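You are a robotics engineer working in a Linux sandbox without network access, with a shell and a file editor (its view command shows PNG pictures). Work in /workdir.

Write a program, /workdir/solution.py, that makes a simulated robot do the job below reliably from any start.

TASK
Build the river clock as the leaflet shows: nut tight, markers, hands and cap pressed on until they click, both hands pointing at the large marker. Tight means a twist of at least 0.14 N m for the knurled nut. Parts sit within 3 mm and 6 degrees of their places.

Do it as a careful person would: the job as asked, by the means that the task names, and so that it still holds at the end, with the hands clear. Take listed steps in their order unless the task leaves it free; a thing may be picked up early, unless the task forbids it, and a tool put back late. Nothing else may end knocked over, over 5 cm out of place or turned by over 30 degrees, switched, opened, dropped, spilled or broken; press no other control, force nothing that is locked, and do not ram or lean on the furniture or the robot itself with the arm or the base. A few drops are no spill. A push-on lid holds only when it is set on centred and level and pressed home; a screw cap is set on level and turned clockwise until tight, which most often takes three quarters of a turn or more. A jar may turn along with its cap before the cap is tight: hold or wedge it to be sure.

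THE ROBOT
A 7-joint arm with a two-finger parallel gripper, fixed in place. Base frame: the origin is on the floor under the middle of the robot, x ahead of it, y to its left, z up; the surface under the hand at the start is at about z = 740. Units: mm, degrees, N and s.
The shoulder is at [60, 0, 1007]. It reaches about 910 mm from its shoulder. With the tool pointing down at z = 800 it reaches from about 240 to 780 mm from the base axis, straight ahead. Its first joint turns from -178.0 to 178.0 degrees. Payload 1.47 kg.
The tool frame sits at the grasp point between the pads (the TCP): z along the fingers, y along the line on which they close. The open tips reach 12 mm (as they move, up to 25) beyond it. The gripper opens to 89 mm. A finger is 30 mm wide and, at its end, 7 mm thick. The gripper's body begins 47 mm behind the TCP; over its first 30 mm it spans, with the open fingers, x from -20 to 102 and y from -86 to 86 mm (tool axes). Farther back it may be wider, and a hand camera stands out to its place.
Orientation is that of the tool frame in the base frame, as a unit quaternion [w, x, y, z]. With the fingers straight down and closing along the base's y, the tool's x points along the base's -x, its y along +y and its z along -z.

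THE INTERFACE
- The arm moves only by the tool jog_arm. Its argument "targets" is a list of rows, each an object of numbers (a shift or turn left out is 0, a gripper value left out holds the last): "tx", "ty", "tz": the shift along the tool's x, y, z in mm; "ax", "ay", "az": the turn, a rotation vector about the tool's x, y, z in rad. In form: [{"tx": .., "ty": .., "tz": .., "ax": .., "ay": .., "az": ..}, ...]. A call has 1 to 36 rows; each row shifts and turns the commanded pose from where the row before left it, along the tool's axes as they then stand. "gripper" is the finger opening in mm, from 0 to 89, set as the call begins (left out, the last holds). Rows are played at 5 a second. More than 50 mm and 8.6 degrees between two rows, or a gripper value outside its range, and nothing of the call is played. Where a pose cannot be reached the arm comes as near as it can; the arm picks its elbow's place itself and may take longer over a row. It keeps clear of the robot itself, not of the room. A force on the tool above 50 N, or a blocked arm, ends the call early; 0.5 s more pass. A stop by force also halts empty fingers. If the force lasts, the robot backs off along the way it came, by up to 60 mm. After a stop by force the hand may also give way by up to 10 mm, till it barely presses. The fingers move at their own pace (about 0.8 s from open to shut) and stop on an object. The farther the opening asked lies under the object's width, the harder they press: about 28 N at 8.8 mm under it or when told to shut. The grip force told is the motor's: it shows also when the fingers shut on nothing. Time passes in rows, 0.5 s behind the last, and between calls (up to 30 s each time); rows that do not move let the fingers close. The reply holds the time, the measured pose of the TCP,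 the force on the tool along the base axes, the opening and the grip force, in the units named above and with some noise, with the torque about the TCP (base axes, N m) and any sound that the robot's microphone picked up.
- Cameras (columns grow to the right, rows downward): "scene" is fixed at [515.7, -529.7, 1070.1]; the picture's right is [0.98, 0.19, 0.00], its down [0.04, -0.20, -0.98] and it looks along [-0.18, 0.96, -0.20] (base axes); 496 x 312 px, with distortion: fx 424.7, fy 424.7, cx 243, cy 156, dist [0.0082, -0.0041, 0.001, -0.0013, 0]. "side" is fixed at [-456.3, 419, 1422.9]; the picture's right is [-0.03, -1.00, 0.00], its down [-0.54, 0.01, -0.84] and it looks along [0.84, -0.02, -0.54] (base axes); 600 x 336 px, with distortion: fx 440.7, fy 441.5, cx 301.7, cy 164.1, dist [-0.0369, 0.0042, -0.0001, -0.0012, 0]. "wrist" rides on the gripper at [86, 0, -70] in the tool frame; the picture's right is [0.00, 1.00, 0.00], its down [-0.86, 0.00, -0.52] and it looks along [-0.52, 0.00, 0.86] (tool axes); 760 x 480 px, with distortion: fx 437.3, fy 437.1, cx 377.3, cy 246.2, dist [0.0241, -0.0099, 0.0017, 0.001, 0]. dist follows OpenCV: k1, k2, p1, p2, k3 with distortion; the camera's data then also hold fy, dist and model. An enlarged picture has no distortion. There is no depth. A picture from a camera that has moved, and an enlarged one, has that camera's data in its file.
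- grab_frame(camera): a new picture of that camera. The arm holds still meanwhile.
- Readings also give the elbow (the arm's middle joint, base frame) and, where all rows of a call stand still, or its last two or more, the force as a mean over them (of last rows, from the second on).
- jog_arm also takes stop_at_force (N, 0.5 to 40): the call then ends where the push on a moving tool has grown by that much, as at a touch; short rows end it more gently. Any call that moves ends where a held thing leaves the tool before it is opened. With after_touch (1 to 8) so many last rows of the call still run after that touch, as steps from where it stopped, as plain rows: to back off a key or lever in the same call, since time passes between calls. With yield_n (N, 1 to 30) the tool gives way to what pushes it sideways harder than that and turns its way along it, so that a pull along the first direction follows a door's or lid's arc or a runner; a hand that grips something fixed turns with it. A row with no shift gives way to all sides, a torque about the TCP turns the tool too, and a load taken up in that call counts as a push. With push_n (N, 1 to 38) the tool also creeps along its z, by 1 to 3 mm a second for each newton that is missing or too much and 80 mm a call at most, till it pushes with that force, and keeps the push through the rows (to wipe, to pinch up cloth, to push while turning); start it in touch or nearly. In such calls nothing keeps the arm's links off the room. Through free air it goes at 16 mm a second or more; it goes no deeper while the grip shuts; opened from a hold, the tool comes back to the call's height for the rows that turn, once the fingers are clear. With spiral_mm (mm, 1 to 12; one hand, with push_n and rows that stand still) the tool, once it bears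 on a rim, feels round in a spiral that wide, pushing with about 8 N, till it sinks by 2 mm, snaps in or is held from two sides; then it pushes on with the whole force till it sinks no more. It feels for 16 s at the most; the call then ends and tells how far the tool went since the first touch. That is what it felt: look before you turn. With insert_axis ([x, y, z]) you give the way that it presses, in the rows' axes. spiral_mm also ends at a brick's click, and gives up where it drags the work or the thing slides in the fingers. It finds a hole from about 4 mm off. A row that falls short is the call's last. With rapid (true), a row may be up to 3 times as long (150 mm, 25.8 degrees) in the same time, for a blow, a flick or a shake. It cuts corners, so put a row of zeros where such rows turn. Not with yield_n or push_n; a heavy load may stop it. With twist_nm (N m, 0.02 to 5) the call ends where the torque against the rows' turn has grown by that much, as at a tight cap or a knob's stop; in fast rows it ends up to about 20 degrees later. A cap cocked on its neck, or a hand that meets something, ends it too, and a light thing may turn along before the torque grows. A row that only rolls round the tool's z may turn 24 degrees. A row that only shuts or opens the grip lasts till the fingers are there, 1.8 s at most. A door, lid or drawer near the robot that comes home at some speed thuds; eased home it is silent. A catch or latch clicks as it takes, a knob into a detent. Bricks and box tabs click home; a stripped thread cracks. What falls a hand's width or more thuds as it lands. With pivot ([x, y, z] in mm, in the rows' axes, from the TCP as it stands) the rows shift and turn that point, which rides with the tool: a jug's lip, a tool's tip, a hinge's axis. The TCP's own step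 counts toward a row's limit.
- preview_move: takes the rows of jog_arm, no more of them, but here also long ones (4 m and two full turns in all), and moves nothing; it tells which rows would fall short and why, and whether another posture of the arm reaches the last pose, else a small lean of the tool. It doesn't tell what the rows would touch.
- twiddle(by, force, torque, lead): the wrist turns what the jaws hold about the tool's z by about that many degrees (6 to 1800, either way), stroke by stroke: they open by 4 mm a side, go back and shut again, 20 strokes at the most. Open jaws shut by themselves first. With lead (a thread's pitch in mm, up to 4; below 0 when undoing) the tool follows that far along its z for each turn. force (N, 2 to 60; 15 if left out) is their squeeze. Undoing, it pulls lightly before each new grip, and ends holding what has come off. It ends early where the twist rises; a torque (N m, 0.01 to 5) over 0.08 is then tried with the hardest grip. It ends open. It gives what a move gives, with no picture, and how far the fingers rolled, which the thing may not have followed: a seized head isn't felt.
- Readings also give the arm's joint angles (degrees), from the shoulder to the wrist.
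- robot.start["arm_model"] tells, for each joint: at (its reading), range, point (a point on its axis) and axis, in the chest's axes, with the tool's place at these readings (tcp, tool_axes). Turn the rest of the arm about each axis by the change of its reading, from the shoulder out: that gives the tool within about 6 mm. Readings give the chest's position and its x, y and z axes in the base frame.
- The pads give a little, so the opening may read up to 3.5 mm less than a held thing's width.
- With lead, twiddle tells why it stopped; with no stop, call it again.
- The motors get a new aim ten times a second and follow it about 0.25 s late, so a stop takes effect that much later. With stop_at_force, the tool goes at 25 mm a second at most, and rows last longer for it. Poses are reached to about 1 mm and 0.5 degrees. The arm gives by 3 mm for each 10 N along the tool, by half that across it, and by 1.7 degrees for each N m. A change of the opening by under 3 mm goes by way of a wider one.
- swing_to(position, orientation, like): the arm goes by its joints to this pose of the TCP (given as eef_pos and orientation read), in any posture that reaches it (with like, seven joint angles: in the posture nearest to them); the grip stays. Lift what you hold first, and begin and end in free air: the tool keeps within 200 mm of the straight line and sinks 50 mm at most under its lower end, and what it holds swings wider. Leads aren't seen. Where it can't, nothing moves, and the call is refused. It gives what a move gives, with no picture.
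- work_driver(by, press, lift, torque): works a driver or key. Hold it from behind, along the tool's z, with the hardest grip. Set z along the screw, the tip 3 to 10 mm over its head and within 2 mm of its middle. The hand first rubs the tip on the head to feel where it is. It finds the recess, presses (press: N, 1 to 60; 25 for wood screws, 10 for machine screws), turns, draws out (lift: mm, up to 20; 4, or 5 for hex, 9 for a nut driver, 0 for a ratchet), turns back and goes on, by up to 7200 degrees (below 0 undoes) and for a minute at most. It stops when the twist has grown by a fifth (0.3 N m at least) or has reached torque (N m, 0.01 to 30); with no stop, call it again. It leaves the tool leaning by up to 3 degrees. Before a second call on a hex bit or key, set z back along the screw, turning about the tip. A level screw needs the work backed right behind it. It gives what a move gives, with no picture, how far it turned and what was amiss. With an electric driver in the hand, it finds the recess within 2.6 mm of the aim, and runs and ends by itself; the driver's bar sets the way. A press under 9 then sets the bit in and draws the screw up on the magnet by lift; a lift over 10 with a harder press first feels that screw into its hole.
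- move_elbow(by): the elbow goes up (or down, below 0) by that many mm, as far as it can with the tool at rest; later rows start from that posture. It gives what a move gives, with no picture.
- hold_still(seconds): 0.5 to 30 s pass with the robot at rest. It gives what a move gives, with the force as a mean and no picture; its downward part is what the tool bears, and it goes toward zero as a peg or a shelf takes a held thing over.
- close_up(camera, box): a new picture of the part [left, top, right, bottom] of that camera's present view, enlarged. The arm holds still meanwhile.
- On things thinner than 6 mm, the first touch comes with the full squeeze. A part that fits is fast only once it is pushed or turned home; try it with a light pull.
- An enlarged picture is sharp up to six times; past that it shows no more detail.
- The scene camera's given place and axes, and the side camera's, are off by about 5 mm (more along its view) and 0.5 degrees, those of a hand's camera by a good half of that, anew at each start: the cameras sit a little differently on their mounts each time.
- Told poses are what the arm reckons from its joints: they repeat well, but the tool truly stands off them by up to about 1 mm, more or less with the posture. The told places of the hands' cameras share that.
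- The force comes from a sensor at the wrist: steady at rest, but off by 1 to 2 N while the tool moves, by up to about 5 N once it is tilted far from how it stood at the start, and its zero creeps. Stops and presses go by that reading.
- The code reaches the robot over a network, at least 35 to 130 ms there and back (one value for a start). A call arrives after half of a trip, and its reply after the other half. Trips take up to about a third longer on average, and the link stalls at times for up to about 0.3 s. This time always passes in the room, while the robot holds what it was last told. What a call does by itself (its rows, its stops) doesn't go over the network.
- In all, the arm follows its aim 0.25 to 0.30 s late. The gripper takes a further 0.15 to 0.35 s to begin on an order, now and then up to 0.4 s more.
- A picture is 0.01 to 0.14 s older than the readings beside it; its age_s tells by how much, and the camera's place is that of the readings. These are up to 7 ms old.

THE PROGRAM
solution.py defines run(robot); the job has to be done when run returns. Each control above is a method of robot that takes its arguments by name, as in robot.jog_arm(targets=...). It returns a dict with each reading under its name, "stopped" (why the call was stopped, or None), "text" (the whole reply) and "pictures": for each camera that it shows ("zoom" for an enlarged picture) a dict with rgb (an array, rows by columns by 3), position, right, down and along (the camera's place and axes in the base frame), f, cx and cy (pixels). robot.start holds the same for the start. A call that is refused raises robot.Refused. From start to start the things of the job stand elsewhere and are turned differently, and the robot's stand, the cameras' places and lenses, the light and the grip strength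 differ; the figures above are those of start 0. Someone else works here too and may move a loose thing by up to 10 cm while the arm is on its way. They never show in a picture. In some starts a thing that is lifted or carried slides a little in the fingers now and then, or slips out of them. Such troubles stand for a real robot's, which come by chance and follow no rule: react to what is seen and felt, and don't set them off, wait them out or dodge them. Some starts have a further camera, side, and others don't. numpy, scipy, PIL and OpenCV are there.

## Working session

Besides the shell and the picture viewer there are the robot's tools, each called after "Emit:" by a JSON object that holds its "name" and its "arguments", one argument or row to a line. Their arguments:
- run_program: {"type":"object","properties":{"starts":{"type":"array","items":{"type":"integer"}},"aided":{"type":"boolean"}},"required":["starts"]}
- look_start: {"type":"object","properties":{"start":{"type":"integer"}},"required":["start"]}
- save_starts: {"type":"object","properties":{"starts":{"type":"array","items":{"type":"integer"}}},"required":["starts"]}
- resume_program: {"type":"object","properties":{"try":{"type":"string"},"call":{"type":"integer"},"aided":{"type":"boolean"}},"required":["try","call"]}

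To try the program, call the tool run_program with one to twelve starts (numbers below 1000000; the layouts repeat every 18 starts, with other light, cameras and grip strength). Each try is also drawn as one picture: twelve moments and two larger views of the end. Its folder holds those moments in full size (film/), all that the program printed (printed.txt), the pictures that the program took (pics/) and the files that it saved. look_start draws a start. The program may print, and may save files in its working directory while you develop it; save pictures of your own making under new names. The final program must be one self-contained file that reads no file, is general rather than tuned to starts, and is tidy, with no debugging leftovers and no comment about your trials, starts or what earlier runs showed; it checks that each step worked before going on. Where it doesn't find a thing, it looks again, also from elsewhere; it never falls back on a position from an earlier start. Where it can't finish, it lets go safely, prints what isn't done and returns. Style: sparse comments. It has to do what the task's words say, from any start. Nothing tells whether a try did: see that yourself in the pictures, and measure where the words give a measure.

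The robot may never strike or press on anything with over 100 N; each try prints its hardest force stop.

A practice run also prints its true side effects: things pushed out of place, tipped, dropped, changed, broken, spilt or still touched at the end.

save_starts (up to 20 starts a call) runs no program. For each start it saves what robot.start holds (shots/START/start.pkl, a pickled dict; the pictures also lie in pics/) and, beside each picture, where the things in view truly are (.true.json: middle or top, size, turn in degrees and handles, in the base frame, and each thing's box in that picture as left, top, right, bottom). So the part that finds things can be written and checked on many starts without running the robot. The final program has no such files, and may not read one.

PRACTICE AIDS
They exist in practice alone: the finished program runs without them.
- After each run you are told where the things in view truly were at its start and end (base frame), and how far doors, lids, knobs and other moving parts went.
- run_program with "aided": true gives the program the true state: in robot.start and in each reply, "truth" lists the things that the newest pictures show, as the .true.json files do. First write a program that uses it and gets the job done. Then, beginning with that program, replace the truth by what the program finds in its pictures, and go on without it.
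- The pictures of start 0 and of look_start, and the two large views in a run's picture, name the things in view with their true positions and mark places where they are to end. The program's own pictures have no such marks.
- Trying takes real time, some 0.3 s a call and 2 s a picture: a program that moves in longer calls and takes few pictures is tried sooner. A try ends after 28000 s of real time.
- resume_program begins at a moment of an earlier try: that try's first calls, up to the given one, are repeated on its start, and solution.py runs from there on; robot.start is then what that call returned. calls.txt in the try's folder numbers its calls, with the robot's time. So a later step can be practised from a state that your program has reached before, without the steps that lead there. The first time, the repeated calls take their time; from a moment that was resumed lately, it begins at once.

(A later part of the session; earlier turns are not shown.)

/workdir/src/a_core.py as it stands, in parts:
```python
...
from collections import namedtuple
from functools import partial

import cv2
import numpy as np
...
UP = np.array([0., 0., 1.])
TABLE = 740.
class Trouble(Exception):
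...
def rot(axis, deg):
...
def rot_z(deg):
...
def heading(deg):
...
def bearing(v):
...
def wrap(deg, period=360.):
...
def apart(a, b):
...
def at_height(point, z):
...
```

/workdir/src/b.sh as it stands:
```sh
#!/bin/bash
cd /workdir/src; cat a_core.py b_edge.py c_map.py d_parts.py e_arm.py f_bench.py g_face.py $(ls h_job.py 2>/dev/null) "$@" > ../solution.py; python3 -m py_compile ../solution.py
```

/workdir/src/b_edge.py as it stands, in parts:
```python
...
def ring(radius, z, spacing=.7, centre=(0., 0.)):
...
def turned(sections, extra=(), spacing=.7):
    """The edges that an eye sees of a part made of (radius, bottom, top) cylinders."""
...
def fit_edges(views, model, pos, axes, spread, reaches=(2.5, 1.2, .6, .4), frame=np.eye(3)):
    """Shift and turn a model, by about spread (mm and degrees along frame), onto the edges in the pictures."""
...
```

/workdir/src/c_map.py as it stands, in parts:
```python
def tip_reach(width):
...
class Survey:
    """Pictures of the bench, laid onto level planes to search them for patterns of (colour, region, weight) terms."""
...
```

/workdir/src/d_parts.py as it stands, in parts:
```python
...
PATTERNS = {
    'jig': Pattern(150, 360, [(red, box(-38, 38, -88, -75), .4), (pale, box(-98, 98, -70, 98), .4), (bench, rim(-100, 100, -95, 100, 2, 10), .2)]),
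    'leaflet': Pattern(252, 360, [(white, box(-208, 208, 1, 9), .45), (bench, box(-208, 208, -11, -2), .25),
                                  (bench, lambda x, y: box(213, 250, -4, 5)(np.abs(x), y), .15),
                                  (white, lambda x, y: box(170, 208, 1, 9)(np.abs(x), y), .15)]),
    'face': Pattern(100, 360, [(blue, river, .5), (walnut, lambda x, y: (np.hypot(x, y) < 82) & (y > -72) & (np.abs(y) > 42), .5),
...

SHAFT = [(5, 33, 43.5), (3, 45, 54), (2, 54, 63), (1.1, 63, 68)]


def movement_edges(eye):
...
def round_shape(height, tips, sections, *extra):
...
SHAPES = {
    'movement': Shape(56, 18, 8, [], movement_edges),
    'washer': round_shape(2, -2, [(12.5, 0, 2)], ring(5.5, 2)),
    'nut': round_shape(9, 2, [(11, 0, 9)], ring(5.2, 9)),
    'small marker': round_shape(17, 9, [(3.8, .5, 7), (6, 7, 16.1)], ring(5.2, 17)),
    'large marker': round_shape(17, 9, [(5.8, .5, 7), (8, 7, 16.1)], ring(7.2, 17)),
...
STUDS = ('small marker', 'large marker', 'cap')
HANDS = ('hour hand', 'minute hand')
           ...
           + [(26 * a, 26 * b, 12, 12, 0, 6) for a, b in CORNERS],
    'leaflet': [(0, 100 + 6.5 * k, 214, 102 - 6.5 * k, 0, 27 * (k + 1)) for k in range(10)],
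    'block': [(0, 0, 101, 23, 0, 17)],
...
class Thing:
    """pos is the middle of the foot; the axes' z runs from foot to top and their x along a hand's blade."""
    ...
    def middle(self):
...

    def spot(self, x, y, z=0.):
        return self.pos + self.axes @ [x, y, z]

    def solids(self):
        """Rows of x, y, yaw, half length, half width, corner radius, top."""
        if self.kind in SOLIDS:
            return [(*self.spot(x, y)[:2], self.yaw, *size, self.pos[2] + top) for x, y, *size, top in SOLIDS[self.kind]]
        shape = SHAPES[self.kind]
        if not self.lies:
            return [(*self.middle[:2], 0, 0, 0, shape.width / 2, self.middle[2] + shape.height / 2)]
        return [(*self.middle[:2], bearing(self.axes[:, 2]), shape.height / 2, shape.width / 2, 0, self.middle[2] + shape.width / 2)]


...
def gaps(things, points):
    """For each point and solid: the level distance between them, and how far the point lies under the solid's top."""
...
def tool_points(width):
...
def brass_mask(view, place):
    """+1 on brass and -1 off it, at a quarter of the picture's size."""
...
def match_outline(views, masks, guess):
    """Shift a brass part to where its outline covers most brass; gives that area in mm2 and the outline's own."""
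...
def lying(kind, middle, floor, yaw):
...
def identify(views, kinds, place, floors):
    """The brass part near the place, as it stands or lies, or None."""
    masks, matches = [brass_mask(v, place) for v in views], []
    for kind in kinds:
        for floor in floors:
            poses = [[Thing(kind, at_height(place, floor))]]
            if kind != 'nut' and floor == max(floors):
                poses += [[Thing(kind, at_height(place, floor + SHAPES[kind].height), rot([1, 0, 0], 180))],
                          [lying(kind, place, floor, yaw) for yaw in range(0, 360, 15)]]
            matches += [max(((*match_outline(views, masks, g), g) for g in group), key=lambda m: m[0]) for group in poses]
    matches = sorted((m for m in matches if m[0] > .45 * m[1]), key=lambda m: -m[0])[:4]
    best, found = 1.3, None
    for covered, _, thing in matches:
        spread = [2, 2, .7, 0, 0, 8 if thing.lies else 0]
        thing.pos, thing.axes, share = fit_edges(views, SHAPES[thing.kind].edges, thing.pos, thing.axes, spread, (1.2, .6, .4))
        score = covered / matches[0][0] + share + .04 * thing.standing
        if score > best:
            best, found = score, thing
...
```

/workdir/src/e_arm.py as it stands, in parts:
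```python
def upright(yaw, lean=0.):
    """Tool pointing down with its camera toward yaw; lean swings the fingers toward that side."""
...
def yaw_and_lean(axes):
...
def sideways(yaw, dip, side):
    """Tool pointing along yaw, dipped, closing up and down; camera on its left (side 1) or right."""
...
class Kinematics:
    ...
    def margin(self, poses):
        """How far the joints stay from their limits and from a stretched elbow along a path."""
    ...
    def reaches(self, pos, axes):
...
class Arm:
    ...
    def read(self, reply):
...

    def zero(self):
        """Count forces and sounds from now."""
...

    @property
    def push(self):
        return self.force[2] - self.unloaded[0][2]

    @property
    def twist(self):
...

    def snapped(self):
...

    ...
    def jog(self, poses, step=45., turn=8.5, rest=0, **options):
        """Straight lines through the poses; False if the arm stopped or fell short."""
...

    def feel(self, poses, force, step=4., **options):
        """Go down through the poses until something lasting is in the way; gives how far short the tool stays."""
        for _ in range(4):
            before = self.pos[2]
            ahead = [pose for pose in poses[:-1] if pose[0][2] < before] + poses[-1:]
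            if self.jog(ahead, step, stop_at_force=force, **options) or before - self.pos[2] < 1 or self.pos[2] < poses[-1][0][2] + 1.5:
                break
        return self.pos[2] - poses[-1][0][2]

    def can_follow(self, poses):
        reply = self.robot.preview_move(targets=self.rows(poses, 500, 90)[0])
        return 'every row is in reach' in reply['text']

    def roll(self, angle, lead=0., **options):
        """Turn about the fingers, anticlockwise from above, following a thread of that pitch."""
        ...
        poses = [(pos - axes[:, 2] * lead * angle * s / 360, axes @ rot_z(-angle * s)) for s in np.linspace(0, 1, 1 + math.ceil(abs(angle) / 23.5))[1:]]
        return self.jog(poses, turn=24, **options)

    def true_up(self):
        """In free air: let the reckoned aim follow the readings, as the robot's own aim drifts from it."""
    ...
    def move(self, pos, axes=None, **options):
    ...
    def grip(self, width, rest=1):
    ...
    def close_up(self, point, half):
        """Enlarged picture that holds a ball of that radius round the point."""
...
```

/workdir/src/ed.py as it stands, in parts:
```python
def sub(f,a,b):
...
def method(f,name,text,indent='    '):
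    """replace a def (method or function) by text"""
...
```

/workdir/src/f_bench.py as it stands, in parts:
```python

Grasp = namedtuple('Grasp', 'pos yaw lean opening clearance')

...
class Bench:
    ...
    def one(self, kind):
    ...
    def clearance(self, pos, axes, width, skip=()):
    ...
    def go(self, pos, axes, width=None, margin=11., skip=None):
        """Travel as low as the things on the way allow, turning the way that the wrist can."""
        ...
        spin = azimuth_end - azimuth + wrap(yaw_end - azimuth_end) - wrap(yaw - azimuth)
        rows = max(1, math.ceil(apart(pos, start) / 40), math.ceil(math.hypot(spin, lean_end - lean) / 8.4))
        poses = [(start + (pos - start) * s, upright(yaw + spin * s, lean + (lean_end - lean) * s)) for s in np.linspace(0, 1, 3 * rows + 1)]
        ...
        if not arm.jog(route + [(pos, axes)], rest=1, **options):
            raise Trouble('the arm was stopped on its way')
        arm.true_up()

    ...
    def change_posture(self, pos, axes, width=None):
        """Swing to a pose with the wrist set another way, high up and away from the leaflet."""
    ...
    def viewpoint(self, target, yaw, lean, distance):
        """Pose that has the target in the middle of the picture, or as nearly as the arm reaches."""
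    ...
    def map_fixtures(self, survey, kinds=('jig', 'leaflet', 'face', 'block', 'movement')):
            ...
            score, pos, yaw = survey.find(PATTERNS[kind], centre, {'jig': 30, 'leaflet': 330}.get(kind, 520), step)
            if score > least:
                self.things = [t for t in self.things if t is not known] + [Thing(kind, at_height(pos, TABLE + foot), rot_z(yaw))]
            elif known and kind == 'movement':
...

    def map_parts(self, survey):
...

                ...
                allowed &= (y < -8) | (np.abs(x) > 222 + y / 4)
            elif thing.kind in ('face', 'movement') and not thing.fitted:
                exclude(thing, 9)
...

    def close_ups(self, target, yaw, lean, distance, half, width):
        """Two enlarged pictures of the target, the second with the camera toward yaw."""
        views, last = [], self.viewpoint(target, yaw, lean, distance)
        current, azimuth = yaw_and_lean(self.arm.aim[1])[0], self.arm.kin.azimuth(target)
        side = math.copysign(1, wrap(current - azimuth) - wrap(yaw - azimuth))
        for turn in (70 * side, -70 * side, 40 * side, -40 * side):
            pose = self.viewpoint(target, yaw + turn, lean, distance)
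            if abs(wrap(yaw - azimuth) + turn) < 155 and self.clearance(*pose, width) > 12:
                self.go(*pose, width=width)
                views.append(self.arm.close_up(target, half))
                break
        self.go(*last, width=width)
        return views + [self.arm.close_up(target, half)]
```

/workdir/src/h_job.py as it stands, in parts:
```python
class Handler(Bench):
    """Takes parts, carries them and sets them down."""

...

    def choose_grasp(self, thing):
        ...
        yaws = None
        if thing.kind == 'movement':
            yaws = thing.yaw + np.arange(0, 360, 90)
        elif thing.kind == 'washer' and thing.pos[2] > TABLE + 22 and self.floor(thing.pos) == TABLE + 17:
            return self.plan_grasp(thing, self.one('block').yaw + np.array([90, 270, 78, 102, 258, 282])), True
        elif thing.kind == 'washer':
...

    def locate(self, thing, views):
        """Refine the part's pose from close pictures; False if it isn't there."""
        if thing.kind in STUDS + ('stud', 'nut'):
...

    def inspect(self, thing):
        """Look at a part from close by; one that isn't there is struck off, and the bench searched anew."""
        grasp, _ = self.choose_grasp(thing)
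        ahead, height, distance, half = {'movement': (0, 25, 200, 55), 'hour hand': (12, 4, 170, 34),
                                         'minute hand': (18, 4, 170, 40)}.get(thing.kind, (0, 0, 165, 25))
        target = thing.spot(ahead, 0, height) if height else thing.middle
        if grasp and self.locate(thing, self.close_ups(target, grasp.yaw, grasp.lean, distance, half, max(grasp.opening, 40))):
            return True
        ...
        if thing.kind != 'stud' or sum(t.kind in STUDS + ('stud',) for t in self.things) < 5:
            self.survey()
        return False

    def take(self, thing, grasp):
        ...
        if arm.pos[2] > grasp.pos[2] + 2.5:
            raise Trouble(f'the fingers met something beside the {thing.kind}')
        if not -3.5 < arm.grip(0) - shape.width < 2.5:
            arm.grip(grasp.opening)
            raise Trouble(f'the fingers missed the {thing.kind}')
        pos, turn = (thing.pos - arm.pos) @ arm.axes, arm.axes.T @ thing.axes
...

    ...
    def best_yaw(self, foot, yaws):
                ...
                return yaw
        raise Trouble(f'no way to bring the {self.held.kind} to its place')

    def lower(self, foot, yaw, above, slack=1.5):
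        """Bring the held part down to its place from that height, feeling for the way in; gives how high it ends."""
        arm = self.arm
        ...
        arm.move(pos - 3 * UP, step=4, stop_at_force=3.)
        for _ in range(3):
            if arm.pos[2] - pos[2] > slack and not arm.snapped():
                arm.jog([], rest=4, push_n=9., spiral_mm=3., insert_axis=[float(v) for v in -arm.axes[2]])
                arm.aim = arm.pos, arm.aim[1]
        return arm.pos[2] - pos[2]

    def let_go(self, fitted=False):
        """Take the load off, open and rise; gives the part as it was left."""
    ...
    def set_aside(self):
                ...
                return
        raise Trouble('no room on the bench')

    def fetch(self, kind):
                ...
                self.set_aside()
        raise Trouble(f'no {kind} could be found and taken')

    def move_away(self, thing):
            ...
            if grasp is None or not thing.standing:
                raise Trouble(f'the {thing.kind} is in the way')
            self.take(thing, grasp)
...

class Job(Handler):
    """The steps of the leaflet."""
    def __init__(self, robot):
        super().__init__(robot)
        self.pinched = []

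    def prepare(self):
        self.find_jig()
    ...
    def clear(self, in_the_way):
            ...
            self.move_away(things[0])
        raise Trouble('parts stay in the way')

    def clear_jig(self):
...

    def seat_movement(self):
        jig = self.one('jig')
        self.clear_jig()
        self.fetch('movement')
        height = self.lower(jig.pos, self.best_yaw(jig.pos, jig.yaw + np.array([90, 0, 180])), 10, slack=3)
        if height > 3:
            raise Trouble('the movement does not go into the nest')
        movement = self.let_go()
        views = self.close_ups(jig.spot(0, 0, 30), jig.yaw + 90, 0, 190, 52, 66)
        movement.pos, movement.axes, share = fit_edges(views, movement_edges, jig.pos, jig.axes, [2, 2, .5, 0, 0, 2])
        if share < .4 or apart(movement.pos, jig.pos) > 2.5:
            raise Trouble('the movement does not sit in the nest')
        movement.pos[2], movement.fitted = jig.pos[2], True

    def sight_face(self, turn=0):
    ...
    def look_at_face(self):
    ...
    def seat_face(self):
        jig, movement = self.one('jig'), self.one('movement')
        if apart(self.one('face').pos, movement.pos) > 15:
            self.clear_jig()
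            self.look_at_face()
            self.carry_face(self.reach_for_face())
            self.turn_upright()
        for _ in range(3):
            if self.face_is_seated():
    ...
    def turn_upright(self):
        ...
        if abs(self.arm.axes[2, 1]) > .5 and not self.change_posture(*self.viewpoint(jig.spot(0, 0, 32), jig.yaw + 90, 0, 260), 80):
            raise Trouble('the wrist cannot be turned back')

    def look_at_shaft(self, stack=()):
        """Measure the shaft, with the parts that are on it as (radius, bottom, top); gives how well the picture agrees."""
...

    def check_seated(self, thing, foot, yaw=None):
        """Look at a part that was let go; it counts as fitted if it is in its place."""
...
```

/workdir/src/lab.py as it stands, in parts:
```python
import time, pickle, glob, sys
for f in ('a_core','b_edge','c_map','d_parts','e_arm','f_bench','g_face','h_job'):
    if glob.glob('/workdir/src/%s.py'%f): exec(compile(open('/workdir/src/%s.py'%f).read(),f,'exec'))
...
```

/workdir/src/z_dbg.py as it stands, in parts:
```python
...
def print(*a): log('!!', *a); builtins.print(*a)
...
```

```bash
cd /workdir/src
cat > h_hand.py <<'E'


class Handler(Bench):
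    """Takes parts, carries them and sets them down."""

    def __init__(self, robot):
        super().__init__(robot)
        self.keep_out = np.zeros((0, 3))
        self.grasp = None
        self.seat = None

    def choose_grasp(self, thing):
        """A grasp, and whether it serves the part's next step or only moves it to a better place."""
        shape, plan = SHAPES[thing.kind], partial(self.plan_grasp, thing)
        if thing.lies:
            along = bearing(thing.axes[:, 2])
            grasp = plan([along], .5, (0,), [-15 if shape.height > 10 else -13.5])
            return (grasp, True) if grasp else (plan(along + np.arange(0, 360, 90), .5), False)
        if not thing.standing:
            grasp = plan(tips=2, leans=(0,), offsets=[-11])
            return (grasp, True) if grasp else (plan(tips=2), False)
        if thing.kind == 'washer':
            if thing.pos[2] < self.floor(thing.pos) + 5:
                return plan(tips=-2.2), True
            across = self.one('block').yaw + 90
            return plan([across, across + 180]) or plan(across + np.array([-15, 15, 165, 195])), True
        yaws = thing.yaw + np.arange(0, 360, 90) if thing.kind == 'movement' else None
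        offsets = (0,) if thing.kind in ('movement', 'nut') + HANDS else (0, -7, 7)
        grasp = plan([thing.yaw] if thing.kind in HANDS else yaws, leans=(0,), offsets=offsets)
        return (grasp, True) if grasp else (plan(yaws, 3 if thing.kind in HANDS else None), False)

    def locate(self, thing, views):
        """Refine the part's pose from close pictures; False if it isn't there."""
        floor = float(self.floor(thing.middle))
        if thing.kind in STUDS + ('stud', 'nut'):
            floors = [floor, floor - 7] if floor == TABLE + 17 and thing.kind != 'nut' else [floor]
            found = identify(views, ['nut'] if thing.kind == 'nut' else STUDS, thing.middle, floors)
            if found:
                thing.kind, thing.pos, thing.axes = found.kind, found.pos, found.axes
            return found is not None
        height, least = {'movement': (18, .5), 'washer': (2, .25)}.get(thing.kind, (4, .5))
        yaws = {'washer': [0], 'movement': thing.yaw + np.arange(-15, 16, 3)}.get(thing.kind, np.arange(0, 360, 4))
        survey = Survey(views, None if thing.kind in HANDS and floor == TABLE else self.colour)
        score, pos, yaw = survey.near(PATTERNS[thing.kind], thing.pos + height * UP, 10, 1., yaws)
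        rises = {'washer': [0, floor - thing.pos[2]], 'movement': [0, 6] if floor > TABLE else [0]}.get(thing.kind, [0])
        fit = max((fit_edges(views, SHAPES[thing.kind].edges, pos + (rise - height) * UP, rot_z(yaw), [3, 3, .7, 0, 0, 6 * (len(yaws) > 1)])
                   for rise in set(rises)), key=lambda f: f.share)
        if score < least or fit.share < .4:
            return False
        thing.pos, thing.axes = fit.pos, fit.axes
        return True

    def inspect(self, thing):
        """Look at a part from close by; one that isn't there is struck off, and the bench searched anew."""
        grasp, _ = self.choose_grasp(thing)
        yaw, lean = (grasp.yaw, grasp.lean) if grasp else (self.arm.kin.azimuth(thing.pos), 12)
        ahead, height, distance, half = {'movement': (0, 25, 200, 55), 'hour hand': (12, 4, 170, 34),
                                         'minute hand': (18, 4, 170, 40)}.get(thing.kind, (0, 0, 165, 25))
        target = thing.spot(ahead, 0, height) if height else thing.middle
        if self.locate(thing, self.close_ups(target, yaw, lean, distance, half, max(SHAPES[thing.kind].width + 13, 40))):
            return True
        self.things.remove(thing)
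        self.blanks.append(thing.middle)
        if thing.kind != 'stud' or sum(t.kind in STUDS + ('stud',) for t in self.things) < 5:
            self.survey()
        return False

    def take(self, thing, grasp):
        arm, axes = self.arm, upright(grasp.yaw, grasp.lean)
        self.go(at_height(grasp.pos, max(grasp.pos[2], thing.top + tip_reach(grasp.opening)) + 5), axes, width=grasp.opening, skip=thing)
        if abs(arm.width - grasp.opening) > 2:
            arm.grip(grasp.opening)
        if arm.feel([(grasp.pos, axes)], 3.5, step=5, rest=1) > 3.5:
            raise Trouble(f'the fingers met something beside the {thing.kind}')
        if abs(arm.grip(0) - grasp.width) > 3:
            raise Trouble(f'the fingers missed the {thing.kind}')
        pos, turn = (thing.pos - arm.pos) @ arm.axes, arm.axes.T @ thing.axes
        if thing.kind == 'movement':
            turn = axes.T @ rot_z(grasp.yaw)
        self.things.remove(thing)
        self.held, self.grasp = Thing(thing.kind, pos, turn), grasp
        self.held.pos[1] -= self.held.middle[1]
        self.seat = self.sight_hold()
        arm.rise(22, step=12)

    def holding(self):
        return self.held is not None and self.arm.width > self.grasp.width - 3

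    def sight_hold(self):
        """How far the held part seems to be under its place in the fingers, and how far turned."""
        arm, held, shape = self.arm, self.held, SHAPES[self.held.kind]
        pos, axes = arm.pos + arm.axes @ held.pos, arm.axes @ held.axes
        half = {'movement': 50, 'hour hand': 36, 'minute hand': 46}.get(held.kind, 20)
        view = arm.close_up(pos + axes @ [12 * (held.kind in HANDS), 0, shape.height / 2], half)
        fit = max((fit_edges([view], shape.edges, pos - drop * UP, axes, [.15, .4, 1.2, 0, 0, 3 * (held.kind in HANDS)], (1.3, .7, .4), arm.axes)
                   for drop in (-2.5, 0, 2.5, 5, 7.5)), key=lambda f: f.share - .01 * abs(pos[2] - f.pos[2]))
        return np.array([pos[2] - fit.pos[2], wrap(bearing(fit.axes[:, 0]) - bearing(axes[:, 0]))])

    def tool_for(self, spot, yaw, lean=None):
        """Tool pose, its camera toward yaw, at which the held part rests on the spot."""
        shape, axes = SHAPES[self.held.kind], upright(yaw, self.grasp.lean if lean is None else lean)
        slope = min(abs(axes[2] @ self.held.axes[:, 2]), 1.)
        height = shape.height * slope + shape.width * math.sqrt(1 - slope ** 2) * (slope < .98)
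        return spot + height / 2 * UP - axes @ self.held.middle, axes

    def twist(self):
        """Which way the held part points, against the tool's yaw."""
        axes = upright(0, self.grasp.lean) @ self.held.axes
        return bearing(axes[:, 2 if abs(axes[2, 2]) < .5 else 0])

    def best_yaw(self, foot, yaws):
        azimuth, fitted = self.arm.kin.azimuth(foot), [t for t in self.things if t.fitted]
        for yaw in yaws:
            pos, axes = self.tool_for(foot, yaw)
            if abs(wrap(yaw - azimuth)) < 140 and self.clearance(pos, axes, self.grasp.width + 10, fitted) > 15 and self.arm.kin.reaches(pos, axes):
                return yaw
        raise Trouble(f'no way to bring the {self.held.kind} to its place')

    def lower(self, foot, yaw, above, slack):
        """Bring the held part down to its place from that height, feeling for the way in; gives how high it ends."""
        arm, (pos, axes) = self.arm, self.tool_for(foot, yaw)
        self.go(pos + (above + 8) * UP, axes)
        if self.holding() and (np.abs(self.sight_hold() - self.seat) > 3).any():
            raise Trouble(f'the {self.held.kind} slid in the fingers')
        arm.move(pos + (above + 5) * UP, axes, rest=1)
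        arm.true_up()
        arm.feel([(pos - 3 * UP, axes)], 3.)
        for _ in range(3):
            if self.holding() and arm.pos[2] - pos[2] > slack and not arm.snapped():
                arm.jog([], rest=4, push_n=9., spiral_mm=3., insert_axis=[float(v) for v in -arm.axes[2]])
                arm.aim = arm.pos, arm.aim[1]
        if not self.holding():
            raise Trouble(f'the {self.held.kind} slipped out of the fingers')
        return arm.pos[2] - pos[2]

    def let_go(self, spot, fitted=False):
        """Take the load off, open and rise; gives the part as it is taken to stand."""
        arm, held = self.arm, self.held
        if arm.push > 2:
            arm.move(at_height(arm.aim[0], arm.pos[2] + .3), rest=2)
        thing = Thing(held.kind, spot, rot_z(bearing(arm.axes @ held.axes[:, 0])))
        thing.fitted, self.held = fitted, None
        self.things.append(thing)
        arm.grip(self.grasp.width + 10)
        arm.rise(25, step=12)
        return thing

    def set_down(self, spot, yaw, lean=None):
        pos, axes = self.tool_for(spot, yaw, lean)
        self.go(pos + 16 * UP, axes)
        self.arm.feel([(pos - 2.5 * UP, axes)], 2.5, step=3)
        self.let_go(spot)

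    def free_spots(self):
        """Bare places on the bench within easy reach, best first."""
        spots, jig = self.free, self.one('jig')
        reach = apart(spots, self.arm.kin.shoulder)
        room = gaps(self.things, spots)[0].min(1) - 25 * (self.held.kind in HANDS + ('movement',))
        for point in self.keep_out:
            room = np.minimum(room, apart(spots, point))
        cost = apart(spots, self.arm.pos) / 4 + apart(spots, jig.spot(170, -40)) / 4 + np.maximum(np.abs(reach - 470), 110) - 9 * np.minimum(room, 50)
        return spots[np.argsort(cost)[:200:5]]

    def set_aside(self):
        arm, turn = self.arm, wrap(self.twist()) / 2 * (self.held.kind in HANDS + STUDS)
        for spot in self.free_spots():
            yaw = arm.kin.azimuth(spot) - turn
            pos, axes = self.tool_for(spot, yaw)
            if self.clearance(pos, axes, self.grasp.width + 14) > 12 and arm.kin.reaches(pos, axes):
                return self.set_down(spot, yaw)
        raise Trouble('no room on the bench')

    def tip_over(self, spots, leans):
        """Set the held part down with the gripper leaning far over, which turns the part by as much."""
        arm, hull = self.arm, tool_points(self.grasp.width + 10)
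        for lean, spot, turn in product(leans, spots, (60, -60, 80, -80, 45, -45, 100, -100)):
            yaw = arm.kin.azimuth(spot) + turn
            pos, axes = self.tool_for(spot, yaw, lean)
            path = [self.tool_for(spot + 45 * UP, yaw, angle) for angle in np.linspace(0, lean, 12)]
            if (self.clearance(pos, axes, self.grasp.width + 10) > 6 and (pos + hull @ axes.T)[:, 2].min() > TABLE + 1.5
                    and all(self.clearance(*pose, self.grasp.width + 10) > 10 for pose in path) and arm.kin.margin(path + [(pos, axes)]) > 8):
                self.go(*path[0])
                if not arm.jog(path[1:], turn=6):
                    raise Trouble('the arm was stopped while it leaned over')
                self.set_down(spot, yaw, lean)
                arm.jog(path[::-1])
                return
        raise Trouble(f'no room to turn the {self.held.kind} over')

    def fetch(self, kind):
        """Find such a part and take it, first moving it or standing it up if it can't be fitted as it is."""
        for _ in range(20):
            known = [t for t in self.things if t.kind == kind and not t.fitted]
            unknown = [t for t in self.things if t.kind == 'stud' and kind in STUDS]
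            if not known + unknown:
                self.things, self.blanks = [t for t in self.things if t.fitted or t.kind not in STUDS], []
                self.survey()
                continue
            thing = min(known or unknown, key=lambda t: apart(t.pos, self.arm.pos))
            if not self.inspect(thing) or thing.kind != kind:
                continue
            grasp, direct = self.choose_grasp(thing)
            if grasp is None:
                self.make_room(thing)
                continue
            self.take(thing, grasp)
            if not direct:
                self.set_aside()
            elif thing.lies:
                face = self.one('face')
                self.tip_over([face.spot(47 * x, 47 * y, 14) for x, y in ((1, -1), (-1, -1), (-1, 1), (1, 1))], (86, 81))
            elif not thing.standing:
                self.tip_over(self.free_spots()[:12], [63])
            else:
                return
        raise Trouble(f'no {kind} could be found and taken')

    def move_away(self, thing):
        if self.inspect(thing):
            grasp, _ = self.choose_grasp(thing)
            if grasp is None:
                raise Trouble(f'the {thing.kind} is in the way')
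            self.take(thing, grasp)
            self.set_aside()

    def make_room(self, thing):
        near = [t for t in self.things if t.kind in SHAPES and t is not thing and not t.fitted and gaps([t], thing.middle[None])[0].min() < 45]
        if not near:
            raise Trouble(f'the {thing.kind} cannot be taken where it is')
        self.move_away(min(near, key=lambda t: apart(t.middle, thing.middle)))

    def clear(self, in_the_way):
        for _ in range(8):
            things = [t for t in self.things if t.kind in SHAPES and not t.fitted and in_the_way(t)]
            if not things:
                return
            self.move_away(things[0])
        raise Trouble('parts stay in the way')

    def turn_upright(self):
        arm, jig = self.arm, self.one('jig')
        yaw, lean = yaw_and_lean(arm.axes)
        if abs(arm.axes[2, 1]) > .5:
            if not self.change_posture(*self.viewpoint(jig.spot(0, 0, 32), jig.yaw + 90, 0, 260), 80):
                raise Trouble('the wrist cannot be turned back')
        elif lean > 45:
            arm.move(arm.pos + 30 * UP, upright(yaw))

    def get_free(self):
        """Put down what the fingers still hold and rise."""
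        arm = self.arm
        arm.aim = arm.pos, arm.axes
        if not self.holding():
            if self.held and arm.grip(0) > 1.5:
                arm.feel([(arm.pos - 60 * UP, arm.axes)], 2.5)
            self.held = None
            arm.grip(arm.width + 10)
        arm.rise(40, step=10)
        self.turn_upright()
        if self.held:
            self.set_aside()
E
python3 - <<'E'
exec(open('ed.py').read())
s=open('h_job.py').read()
open('h_job.py','w').write('\n\n'+s[s.index('class Job(Handler)'):])
sub('b.sh','$(ls h_job.py 2>/dev/null)','h_hand.py h_job.py')
sub('lab.py',"'g_face','h_job'","'g_face','h_hand','h_job'")
sub('a_core.py','from functools import partial\n','from functools import partial\nfrom itertools import product\n')
# parts
sub('d_parts.py',"round_shape(2, -2,","round_shape(2, -4.5,")
sub('d_parts.py',"[(0, 100 + 6.5 * k, 214, 102 - 6.5 * k, 0, 27 * (k + 1)) for k in range(10)]","[(0, 99 + 3.4 * k, 211.5, 100 - 3.4 * k, 0, 13.4 * (k + 1)) for k in range(20)]")
sub('d_parts.py',"""    def spot(self""","""    @property
    def top(self):
        return self.middle[2] + (SHAPES[self.kind].width if self.lies else SHAPES[self.kind].height) / 2

    def spot(self""")
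sub('d_parts.py',"shape.width / 2, self.middle[2] + shape.height / 2)]","shape.width / 2, self.top)]")
sub('d_parts.py',"0, self.middle[2] + shape.width / 2)]","0, self.top)]")
sub('d_parts.py',"""            if kind != 'nut' and floor == max(floors):
                poses += [[Thing(kind, at_height(place, floor + SHAPES[kind].height), rot([1, 0, 0], 180))],
                          [lying(kind, place, floor, yaw) for yaw in range(0, 360, 15)]]
""","""            if floor == max(floors):
                poses.append([lying(kind, place, floor, yaw) for yaw in range(0, 360, 15)])
                if kind != 'nut':
                    poses.append([Thing(kind, at_height(place, floor + SHAPES[kind].height), rot([1, 0, 0], 180))])
""")
# arm
method('e_arm.py','feel','''
    def feel(self, poses, force, step=4., **options):
        """Go down through the poses until something lasting is in the way; gives how far short the tool stays."""
        self.zero()
        end = poses[-1][0][2]
        for _ in range(3):
            before = self.pos[2]
            ahead = [pose for pose in poses[:-1] if pose[0][2] < before] + poses[-1:]
            if (self.jog(ahead, step, stop_at_force=force, **options) or 'force' not in str(self.reply['stopped'])
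                    or self.push > 1.5 or before - self.pos[2] < 1 or self.pos[2] < end + 3.5):
                break
        return self.pos[2] - end
''')
sub('e_arm.py',"def roll(self, angle, lead=0., **options):","def roll(self, angle, lead=0., turn=24., **options):")
sub('e_arm.py',"return self.jog(poses, turn=24, **options)","return self.jog(poses, turn=turn, **options)")
# bench
sub('f_bench.py',"'pos yaw lean opening clearance'","'pos yaw lean width opening'")
method('f_bench.py','plan_grasp','''
    def plan_grasp(self, thing, yaws=None, tips=None, leans=(0, 12, 22, 32, 42), offsets=(0, -7, 7)):
        """The reachable grasp with the most room round the fingers, upright where that is possible."""
        shape, kin = SHAPES[thing.kind], self.arm.kin
        azimuth, current = kin.azimuth(thing.pos), yaw_and_lean(self.arm.aim[1])[0]
        yaws = azimuth + np.arange(-135, 136, 7.5) if yaws is None else [y for y in yaws if abs(wrap(y - azimuth)) < 150]
        low, tips = 2 * thing.middle[2] - thing.top, shape.tips if tips is None else tips
        for lean in leans:
            options = []
            for yaw, offset in product(yaws, offsets if lean == 0 or thing.kind == 'movement' else [-11]):
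                axes = upright(yaw, lean)
                width = shape.height if thing.lies and abs(axes[:, 1] @ thing.axes[:, 2]) > .7 else shape.width
                height = max(tips, min(tips, 2) + (15 + offset) * math.sin(math.radians(lean))) + .7
                pos = at_height(thing.middle, low + height) - axes @ [offset, 0, tip_reach(width)]
                for gap in (13, 7):
                    room = self.clearance(pos, axes, width + gap, [thing])
                    cost = abs(wrap(yaw - azimuth)) / 120 + abs(wrap(yaw - current)) / 240 + abs(offset) / 4 + (gap < 10)
                    if room > -1:
                        options.append((min(room, 4.5) - cost, Grasp(pos, yaw, lean, width, width + gap)))
                    if room > 4.5:
                        break
            for _, grasp in sorted(options, key=lambda o: -o[0])[:12]:
                axes = upright(grasp.yaw, lean)
                if kin.reaches(grasp.pos, axes) and kin.reaches(grasp.pos + 55 * UP, axes):
                    return grasp
        return None
''')
method('f_bench.py','close_ups','''
    def close_ups(self, target, yaw, lean, distance, half, width):
        """Enlarged pictures of the target from two sides, the last with the camera toward yaw if there is room."""
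        current, azimuth = yaw_and_lean(self.arm.aim[1])[0], self.arm.kin.azimuth(target)
        side = math.copysign(1, wrap(current - azimuth) - wrap(yaw - azimuth))
        poses = []
        for turn in np.array([0, 70, -70, 40, -40, 100, -100]) * side:
            options = (self.viewpoint(target, yaw + turn, lean, distance + more) for more in (0, 40, 90))
            if len(poses) < 2 and abs(wrap(yaw - azimuth) + turn) < 155:
                poses += islice((pose for pose in options if self.clearance(*pose, width) > 8), 1)
        if not poses:
            raise Trouble('there is no room for a close look')
        views = []
        for pose in poses[::-1]:
            self.go(*pose, width=width)
            views.append(self.arm.close_up(target, half))
        return views
''')
sub('a_core.py','import product','import islice, product')
sub('f_bench.py',"math.ceil(apart(pos, start) / 40)","math.ceil(apart(pos, start) / (25 if self.held else 40))")
sub('f_bench.py',"""            raise Trouble('the arm was stopped on its way')""","""            raise Trouble(f'the arm stopped on its way: {arm.reply["stopped"] or "out of reach"}')""")
sub('f_bench.py',"""            if score > least:
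""","""            if known and kind == 'face':
                yaw = known.yaw + wrap(yaw - known.yaw, 180)
            if score > least:
""")
sub('f_bench.py',"""            elif thing.kind in ('face', 'movement') and not thing.fitted:""","""            elif thing.kind in ('face', 'movement', 'rest') and not thing.fitted:""")
# job
for n in ('clear','turn_upright','recover','tighten','check_seated'): method('h_job.py',n,'')
sub('h_job.py',"""        self.survey()
        jig = self.one('jig')
        for turn""","""        for _ in range(3):
            if not all(self.one(kind) for kind in ('face', 'leaflet', 'block')):
                self.survey()
        if not self.one('face'):
            raise Trouble('the face is not in sight')
        jig = self.one('jig')
        for turn""")
method('h_job.py','seat_movement','''
    def seat_movement(self):
        jig = self.one('jig')
        self.clear_jig()
        self.fetch('movement')
        if self.lower(jig.pos, self.best_yaw(jig.pos, jig.yaw + np.array([90, 0, 180])), 10, 3) > 3:
            raise Trouble('the movement does not go into the nest')
        movement = self.let_go(jig.pos)
        views = self.close_ups(jig.spot(0, 0, 30), jig.yaw + 90, 0, 190, 52, 66)
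        movement.pos, movement.axes, share = fit_edges(views, movement_edges, jig.pos, jig.axes, [2, 2, .5, 0, 0, 2])
        if share < .4 or apart(movement.pos, jig.pos) > 2.5:
            raise Trouble('the movement does not sit in the nest')
        movement.pos[2], movement.fitted = jig.pos[2], True
''')
sub('h_job.py',"""            self.look_at_face()
            self.carry_face""","""            self.look_at_face()
            if abs(self.one('face').pos[2] - TABLE - 24) > 4:
                raise Trouble('the face is off its rest')
            self.carry_face""")
sub('h_job.py',"        jig, movement = self.one('jig'), self.one('movement')\n        if apart(self.one('face').pos, movement.pos) > 15:","        if apart(self.one('face').pos, self.one('movement').pos) > 15:")
s=open('h_job.py').read()
s=s[:s.index('    def look_at_shaft')]+'''    def look_at_shaft(self, stack=(), half=26):
        """Measure the shaft, with the parts that are on it as (radius, bottom, top); gives the pictures."""
        movement, top = self.one('movement'), max([33] + [s[2] for s in stack])
        sections = list(stack) + [(radius, max(low, top), high) for radius, low, high in SHAFT if high > top + 2]
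        views = self.close_ups(movement.spot(0, 0, 50), self.one('jig').yaw + 90, 0, 165, half, 50)
        fit = fit_edges(views, turned(sections, spacing=.5), movement.pos, movement.axes, [1.5, 1.5, .4, 0, 0, 0], (1.6, 1, .6, .4))
        if fit.share > .5:
            movement.pos = at_height(fit.pos, movement.pos[2])
        return views

    def record(self, kind, foot, yaw=0.):
        """Count the part as fitted, and forget what was taken for it."""
        self.things = [t for t in self.things if t.kind != kind or (kind == 'small marker' and apart(t.pos, foot) > 8)]
        self.things.append(Thing(kind, foot, rot_z(yaw)))
        self.things[-1].fitted = True

    def washer_is_on(self):
        views, foot = self.look_at_shaft(), self.one('movement').spot(0, 0, 32)
        fit = fit_edges(views, lambda eye: ring(12.5, 2), foot, np.eye(3), [1, 1, 1, 0, 0, 0], (2, 1.2, .6, .4))
        return fit.share > .68 and np.linalg.norm(fit.pos - foot) < 2.5

    def seat_washer(self):
        movement = self.one('movement')
        if not self.washer_is_on():
            self.fetch('washer')
            foot = movement.spot(0, 0, 32)
            if self.lower(foot, self.best_yaw(foot, self.one('jig').yaw + np.array([90, 60, 120, 30])), 39, 9) > 9:
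                raise Trouble('the washer does not go on the shaft')
            self.let_go(foot)
            if not self.washer_is_on():
                raise Trouble('the washer does not lie on the face')
        self.record('washer', movement.spot(0, 0, 32))

    def nut_height(self):
        """How high the nut is on the shaft, or None."""
        views, movement = self.look_at_shaft(STACK[:1]), self.one('movement')
        fit = max((fit_edges(views, SHAPES['nut'].edges, movement.spot(0, 0, height), np.eye(3), [.5, .5, 1, 0, 0, 0], (1.3, .7, .4))
                   for height in (34, 36.5, 39, 41.5)), key=lambda f: f.share)
        covered, area = match_outline(views, [brass_mask(view, fit.pos) for view in views], Thing('nut', fit.pos))
        return fit.pos[2] - movement.pos[2] if covered > .15 * area else None

    def grip_nut(self, yaw):
        """Take a new hold with the wrist wound back."""
        arm, pos = self.arm, self.one('movement').spot(0, 0, 36.6 + tip_reach(22))
        arm.grip(32)
        arm.roll(wrap(yaw - yaw_and_lean(arm.aim[1])[0] - 120) + 120)
        arm.move(pos, upright(yaw), step=10, rest=1)
        arm.true_up()
        arm.move(pos, upright(yaw), rest=3)
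        arm.zero()
        if abs(arm.grip(0) - 22) > 2.5:
            raise Trouble('the fingers missed the nut')

    def tighten(self, yaw):
        """Turn on slowly; the fingers ride over the knurl before they could strip the thread. Gives the twist reached."""
        arm, twists = self.arm, []
        self.grip_nut(yaw)
        arm.roll(-160, turn=6)
        for _ in range(14):
            arm.roll(-5, rest=1)
            twists.append(arm.twist)
        return sorted(twists)[-2]

    def seat_nut(self):
        arm, movement = self.arm, self.one('movement')
        yaw, twists = arm.kin.azimuth(movement.pos) + 115, [0]
        if self.nut_height() is None:
            self.fetch('nut')
            if self.lower(movement.spot(0, 0, 39.5), yaw, 32, 3) > 3:
                raise Trouble('the nut does not reach the thread')
            self.held = None
            arm.rise(-1.5)
            arm.roll(-230, lead=1., twist_nm=.08)
        else:
            self.go(movement.spot(0, 0, 85 + tip_reach(32)), upright(yaw), width=32)
        self.record('nut', movement.spot(0, 0, 34))
        for _ in range(16):
            self.grip_nut(yaw)
            if not arm.roll(-230, lead=1., twist_nm=.08):
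                twists.append(self.tighten(yaw))
            if max(twists) > .165 or sum(twist > .1 for twist in twists) == 3:
                break
        arm.grip(32)
        arm.rise(45, step=15)
        height = self.nut_height()
        if max(twists) < .115 or height is None or height > 38:
            raise Trouble('the nut does not get tight')
        self.look_at_face()

    def press_home(self, foot, yaw, above):
        """Press the held part on until it clicks, giving way to what pushes it sideways."""
        arm, kind = self.arm, self.held.kind
        for _ in range(3):
            self.lower(foot, yaw, above, 2.5)
            for _ in range(12):
                if arm.snapped() or arm.push > 20:
                    break
                arm.move(arm.aim[0] + .12 * at_height(arm.force - arm.unloaded[0], 0) - 1.6 * UP, rest=1)
            if arm.snapped():
                return self.let_go(foot)
            arm.move(at_height(arm.aim[0], arm.pos[2] + above), step=4, stop_at_force=6.)
        raise Trouble(f'the {kind} does not click')

    def is_seated(self, kind, foot, yaw=None):
        shape, azimuth = SHAPES[kind], self.one('jig').yaw + 90
        for turn in (0, -35):
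            views = self.close_ups(foot + shape.height / 2 * UP, azimuth + turn, 0, 175, 25 if yaw is None else 55, 50)
            fit = fit_edges(views, shape.edges, foot, rot_z(yaw or 0), [2, 2, 2, 0, 0, 0 if yaw is None else 4])
            if fit.share > .45 and np.linalg.norm(fit.pos - foot) < 3 and abs(wrap(bearing(fit.axes[:, 0]) - (yaw or 0))) < 5:
                return True
        return False

    def click_on(self, kind, foot, above, yaws, yaw=None):
        """Press such a part on at foot, pointing along yaw if that is given, and see that it stays."""
        if not any(apart(foot, place) < 5 and name == kind for name, place in self.clicked):
            self.fetch(kind)
            self.press_home(foot, self.best_yaw(foot, yaws if yaw is None else [yaw - self.twist()]), above)
            self.clicked.append((kind, foot))
        self.record(kind, foot, yaw or 0)
        if not self.is_seated(kind, foot, yaw):
            self.clicked.pop()
            self.things.pop()
            raise Trouble(f'the {kind} is not in its place')

    def seat_marker(self, kind, angle):
        self.look_at_face()
        face = self.one('face')
        foot = face.pos + 62 * heading(face.yaw + angle) + 6.7 * UP
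        self.click_on(kind, foot, 11, face.yaw + 90 + np.array([0, -30, 30, -60, 60, -90, 90]))

    def seat_hand(self, kind, level):
        self.look_at_face()
        self.look_at_shaft(STACK[1:level])
        height = STACK[level][1]
        self.click_on(kind, self.one('movement').spot(0, 0, height), 71 - height, None, self.one('face').yaw + 90)

    def seat_cap(self):
        self.look_at_shaft(STACK[2:])
        self.click_on('cap', self.one('movement').spot(0, 0, 63.7), 8, self.one('jig').yaw + np.array([90, 60, 120]))

    def steps(self):
        markers = [(f'marker at {hour}', partial(self.seat_marker, 'large marker' if hour == 12 else 'small marker', 90 - 30 * hour))
                   for hour in (3, 6, 9, 12)]
        return [('movement', self.seat_movement), ('face', self.seat_face), ('washer', self.seat_washer), ('nut', self.seat_nut), *markers,
                ('hour hand', partial(self.seat_hand, 'hour hand', 2)), ('minute hand', partial(self.seat_hand, 'minute hand', 3)),
                ('cap', self.seat_cap)]

    def persist(self, name, step):
        """Try a step until it works, getting free and looking over the bench again after each mishap."""
        for attempt in range(6):
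            try:
                if attempt:
                    self.get_free()
                    self.blanks = []
                    self.survey()
                return step()
            except (Trouble, self.arm.robot.Refused) as trouble:
                print(f'{name}: {trouble}')
        raise Trouble(f'the {name} could not be fitted')

    def withdraw(self):
        for _ in range(3):
            try:
                self.get_free()
                break
            except (Trouble, self.arm.robot.Refused) as trouble:
                print(trouble)
        self.arm.move(at_height(self.arm.aim[0], max(self.arm.aim[0][2], TABLE + 250)))


def run(robot):
    job = Job(robot)
    left = job.steps()
    try:
        job.prepare()
        while left:
            job.persist(*left[0])
            left.pop(0)
        print('The clock is built.')
    except (Trouble, robot.Refused) as trouble:
        print(f'Stopped: {trouble}. Not done: {", ".join(name for name, _ in left)}.')
    job.withdraw()
'''
open('h_job.py','w').write(s)
sub('h_job.py',"        self.pinched = []\n","        self.pinched = []\n        self.clicked = []\n")
sub('d_parts.py',"(1.1, 63, 68)]\n","(1.1, 63, 68)]\nSTACK = [(12.5, 32, 34), (11, 34, 43), (8, 45.7, 53.7), (7, 54.7, 62.7)]\n")
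E
grep -n "clicked" h_job.py
```

```text
9:        self.clicked = []
293:        if not any(apart(foot, place) < 5 and name == kind for name, place in self.clicked):
296:            self.clicked.append((kind, foot))
299:            self.clicked.pop()
```

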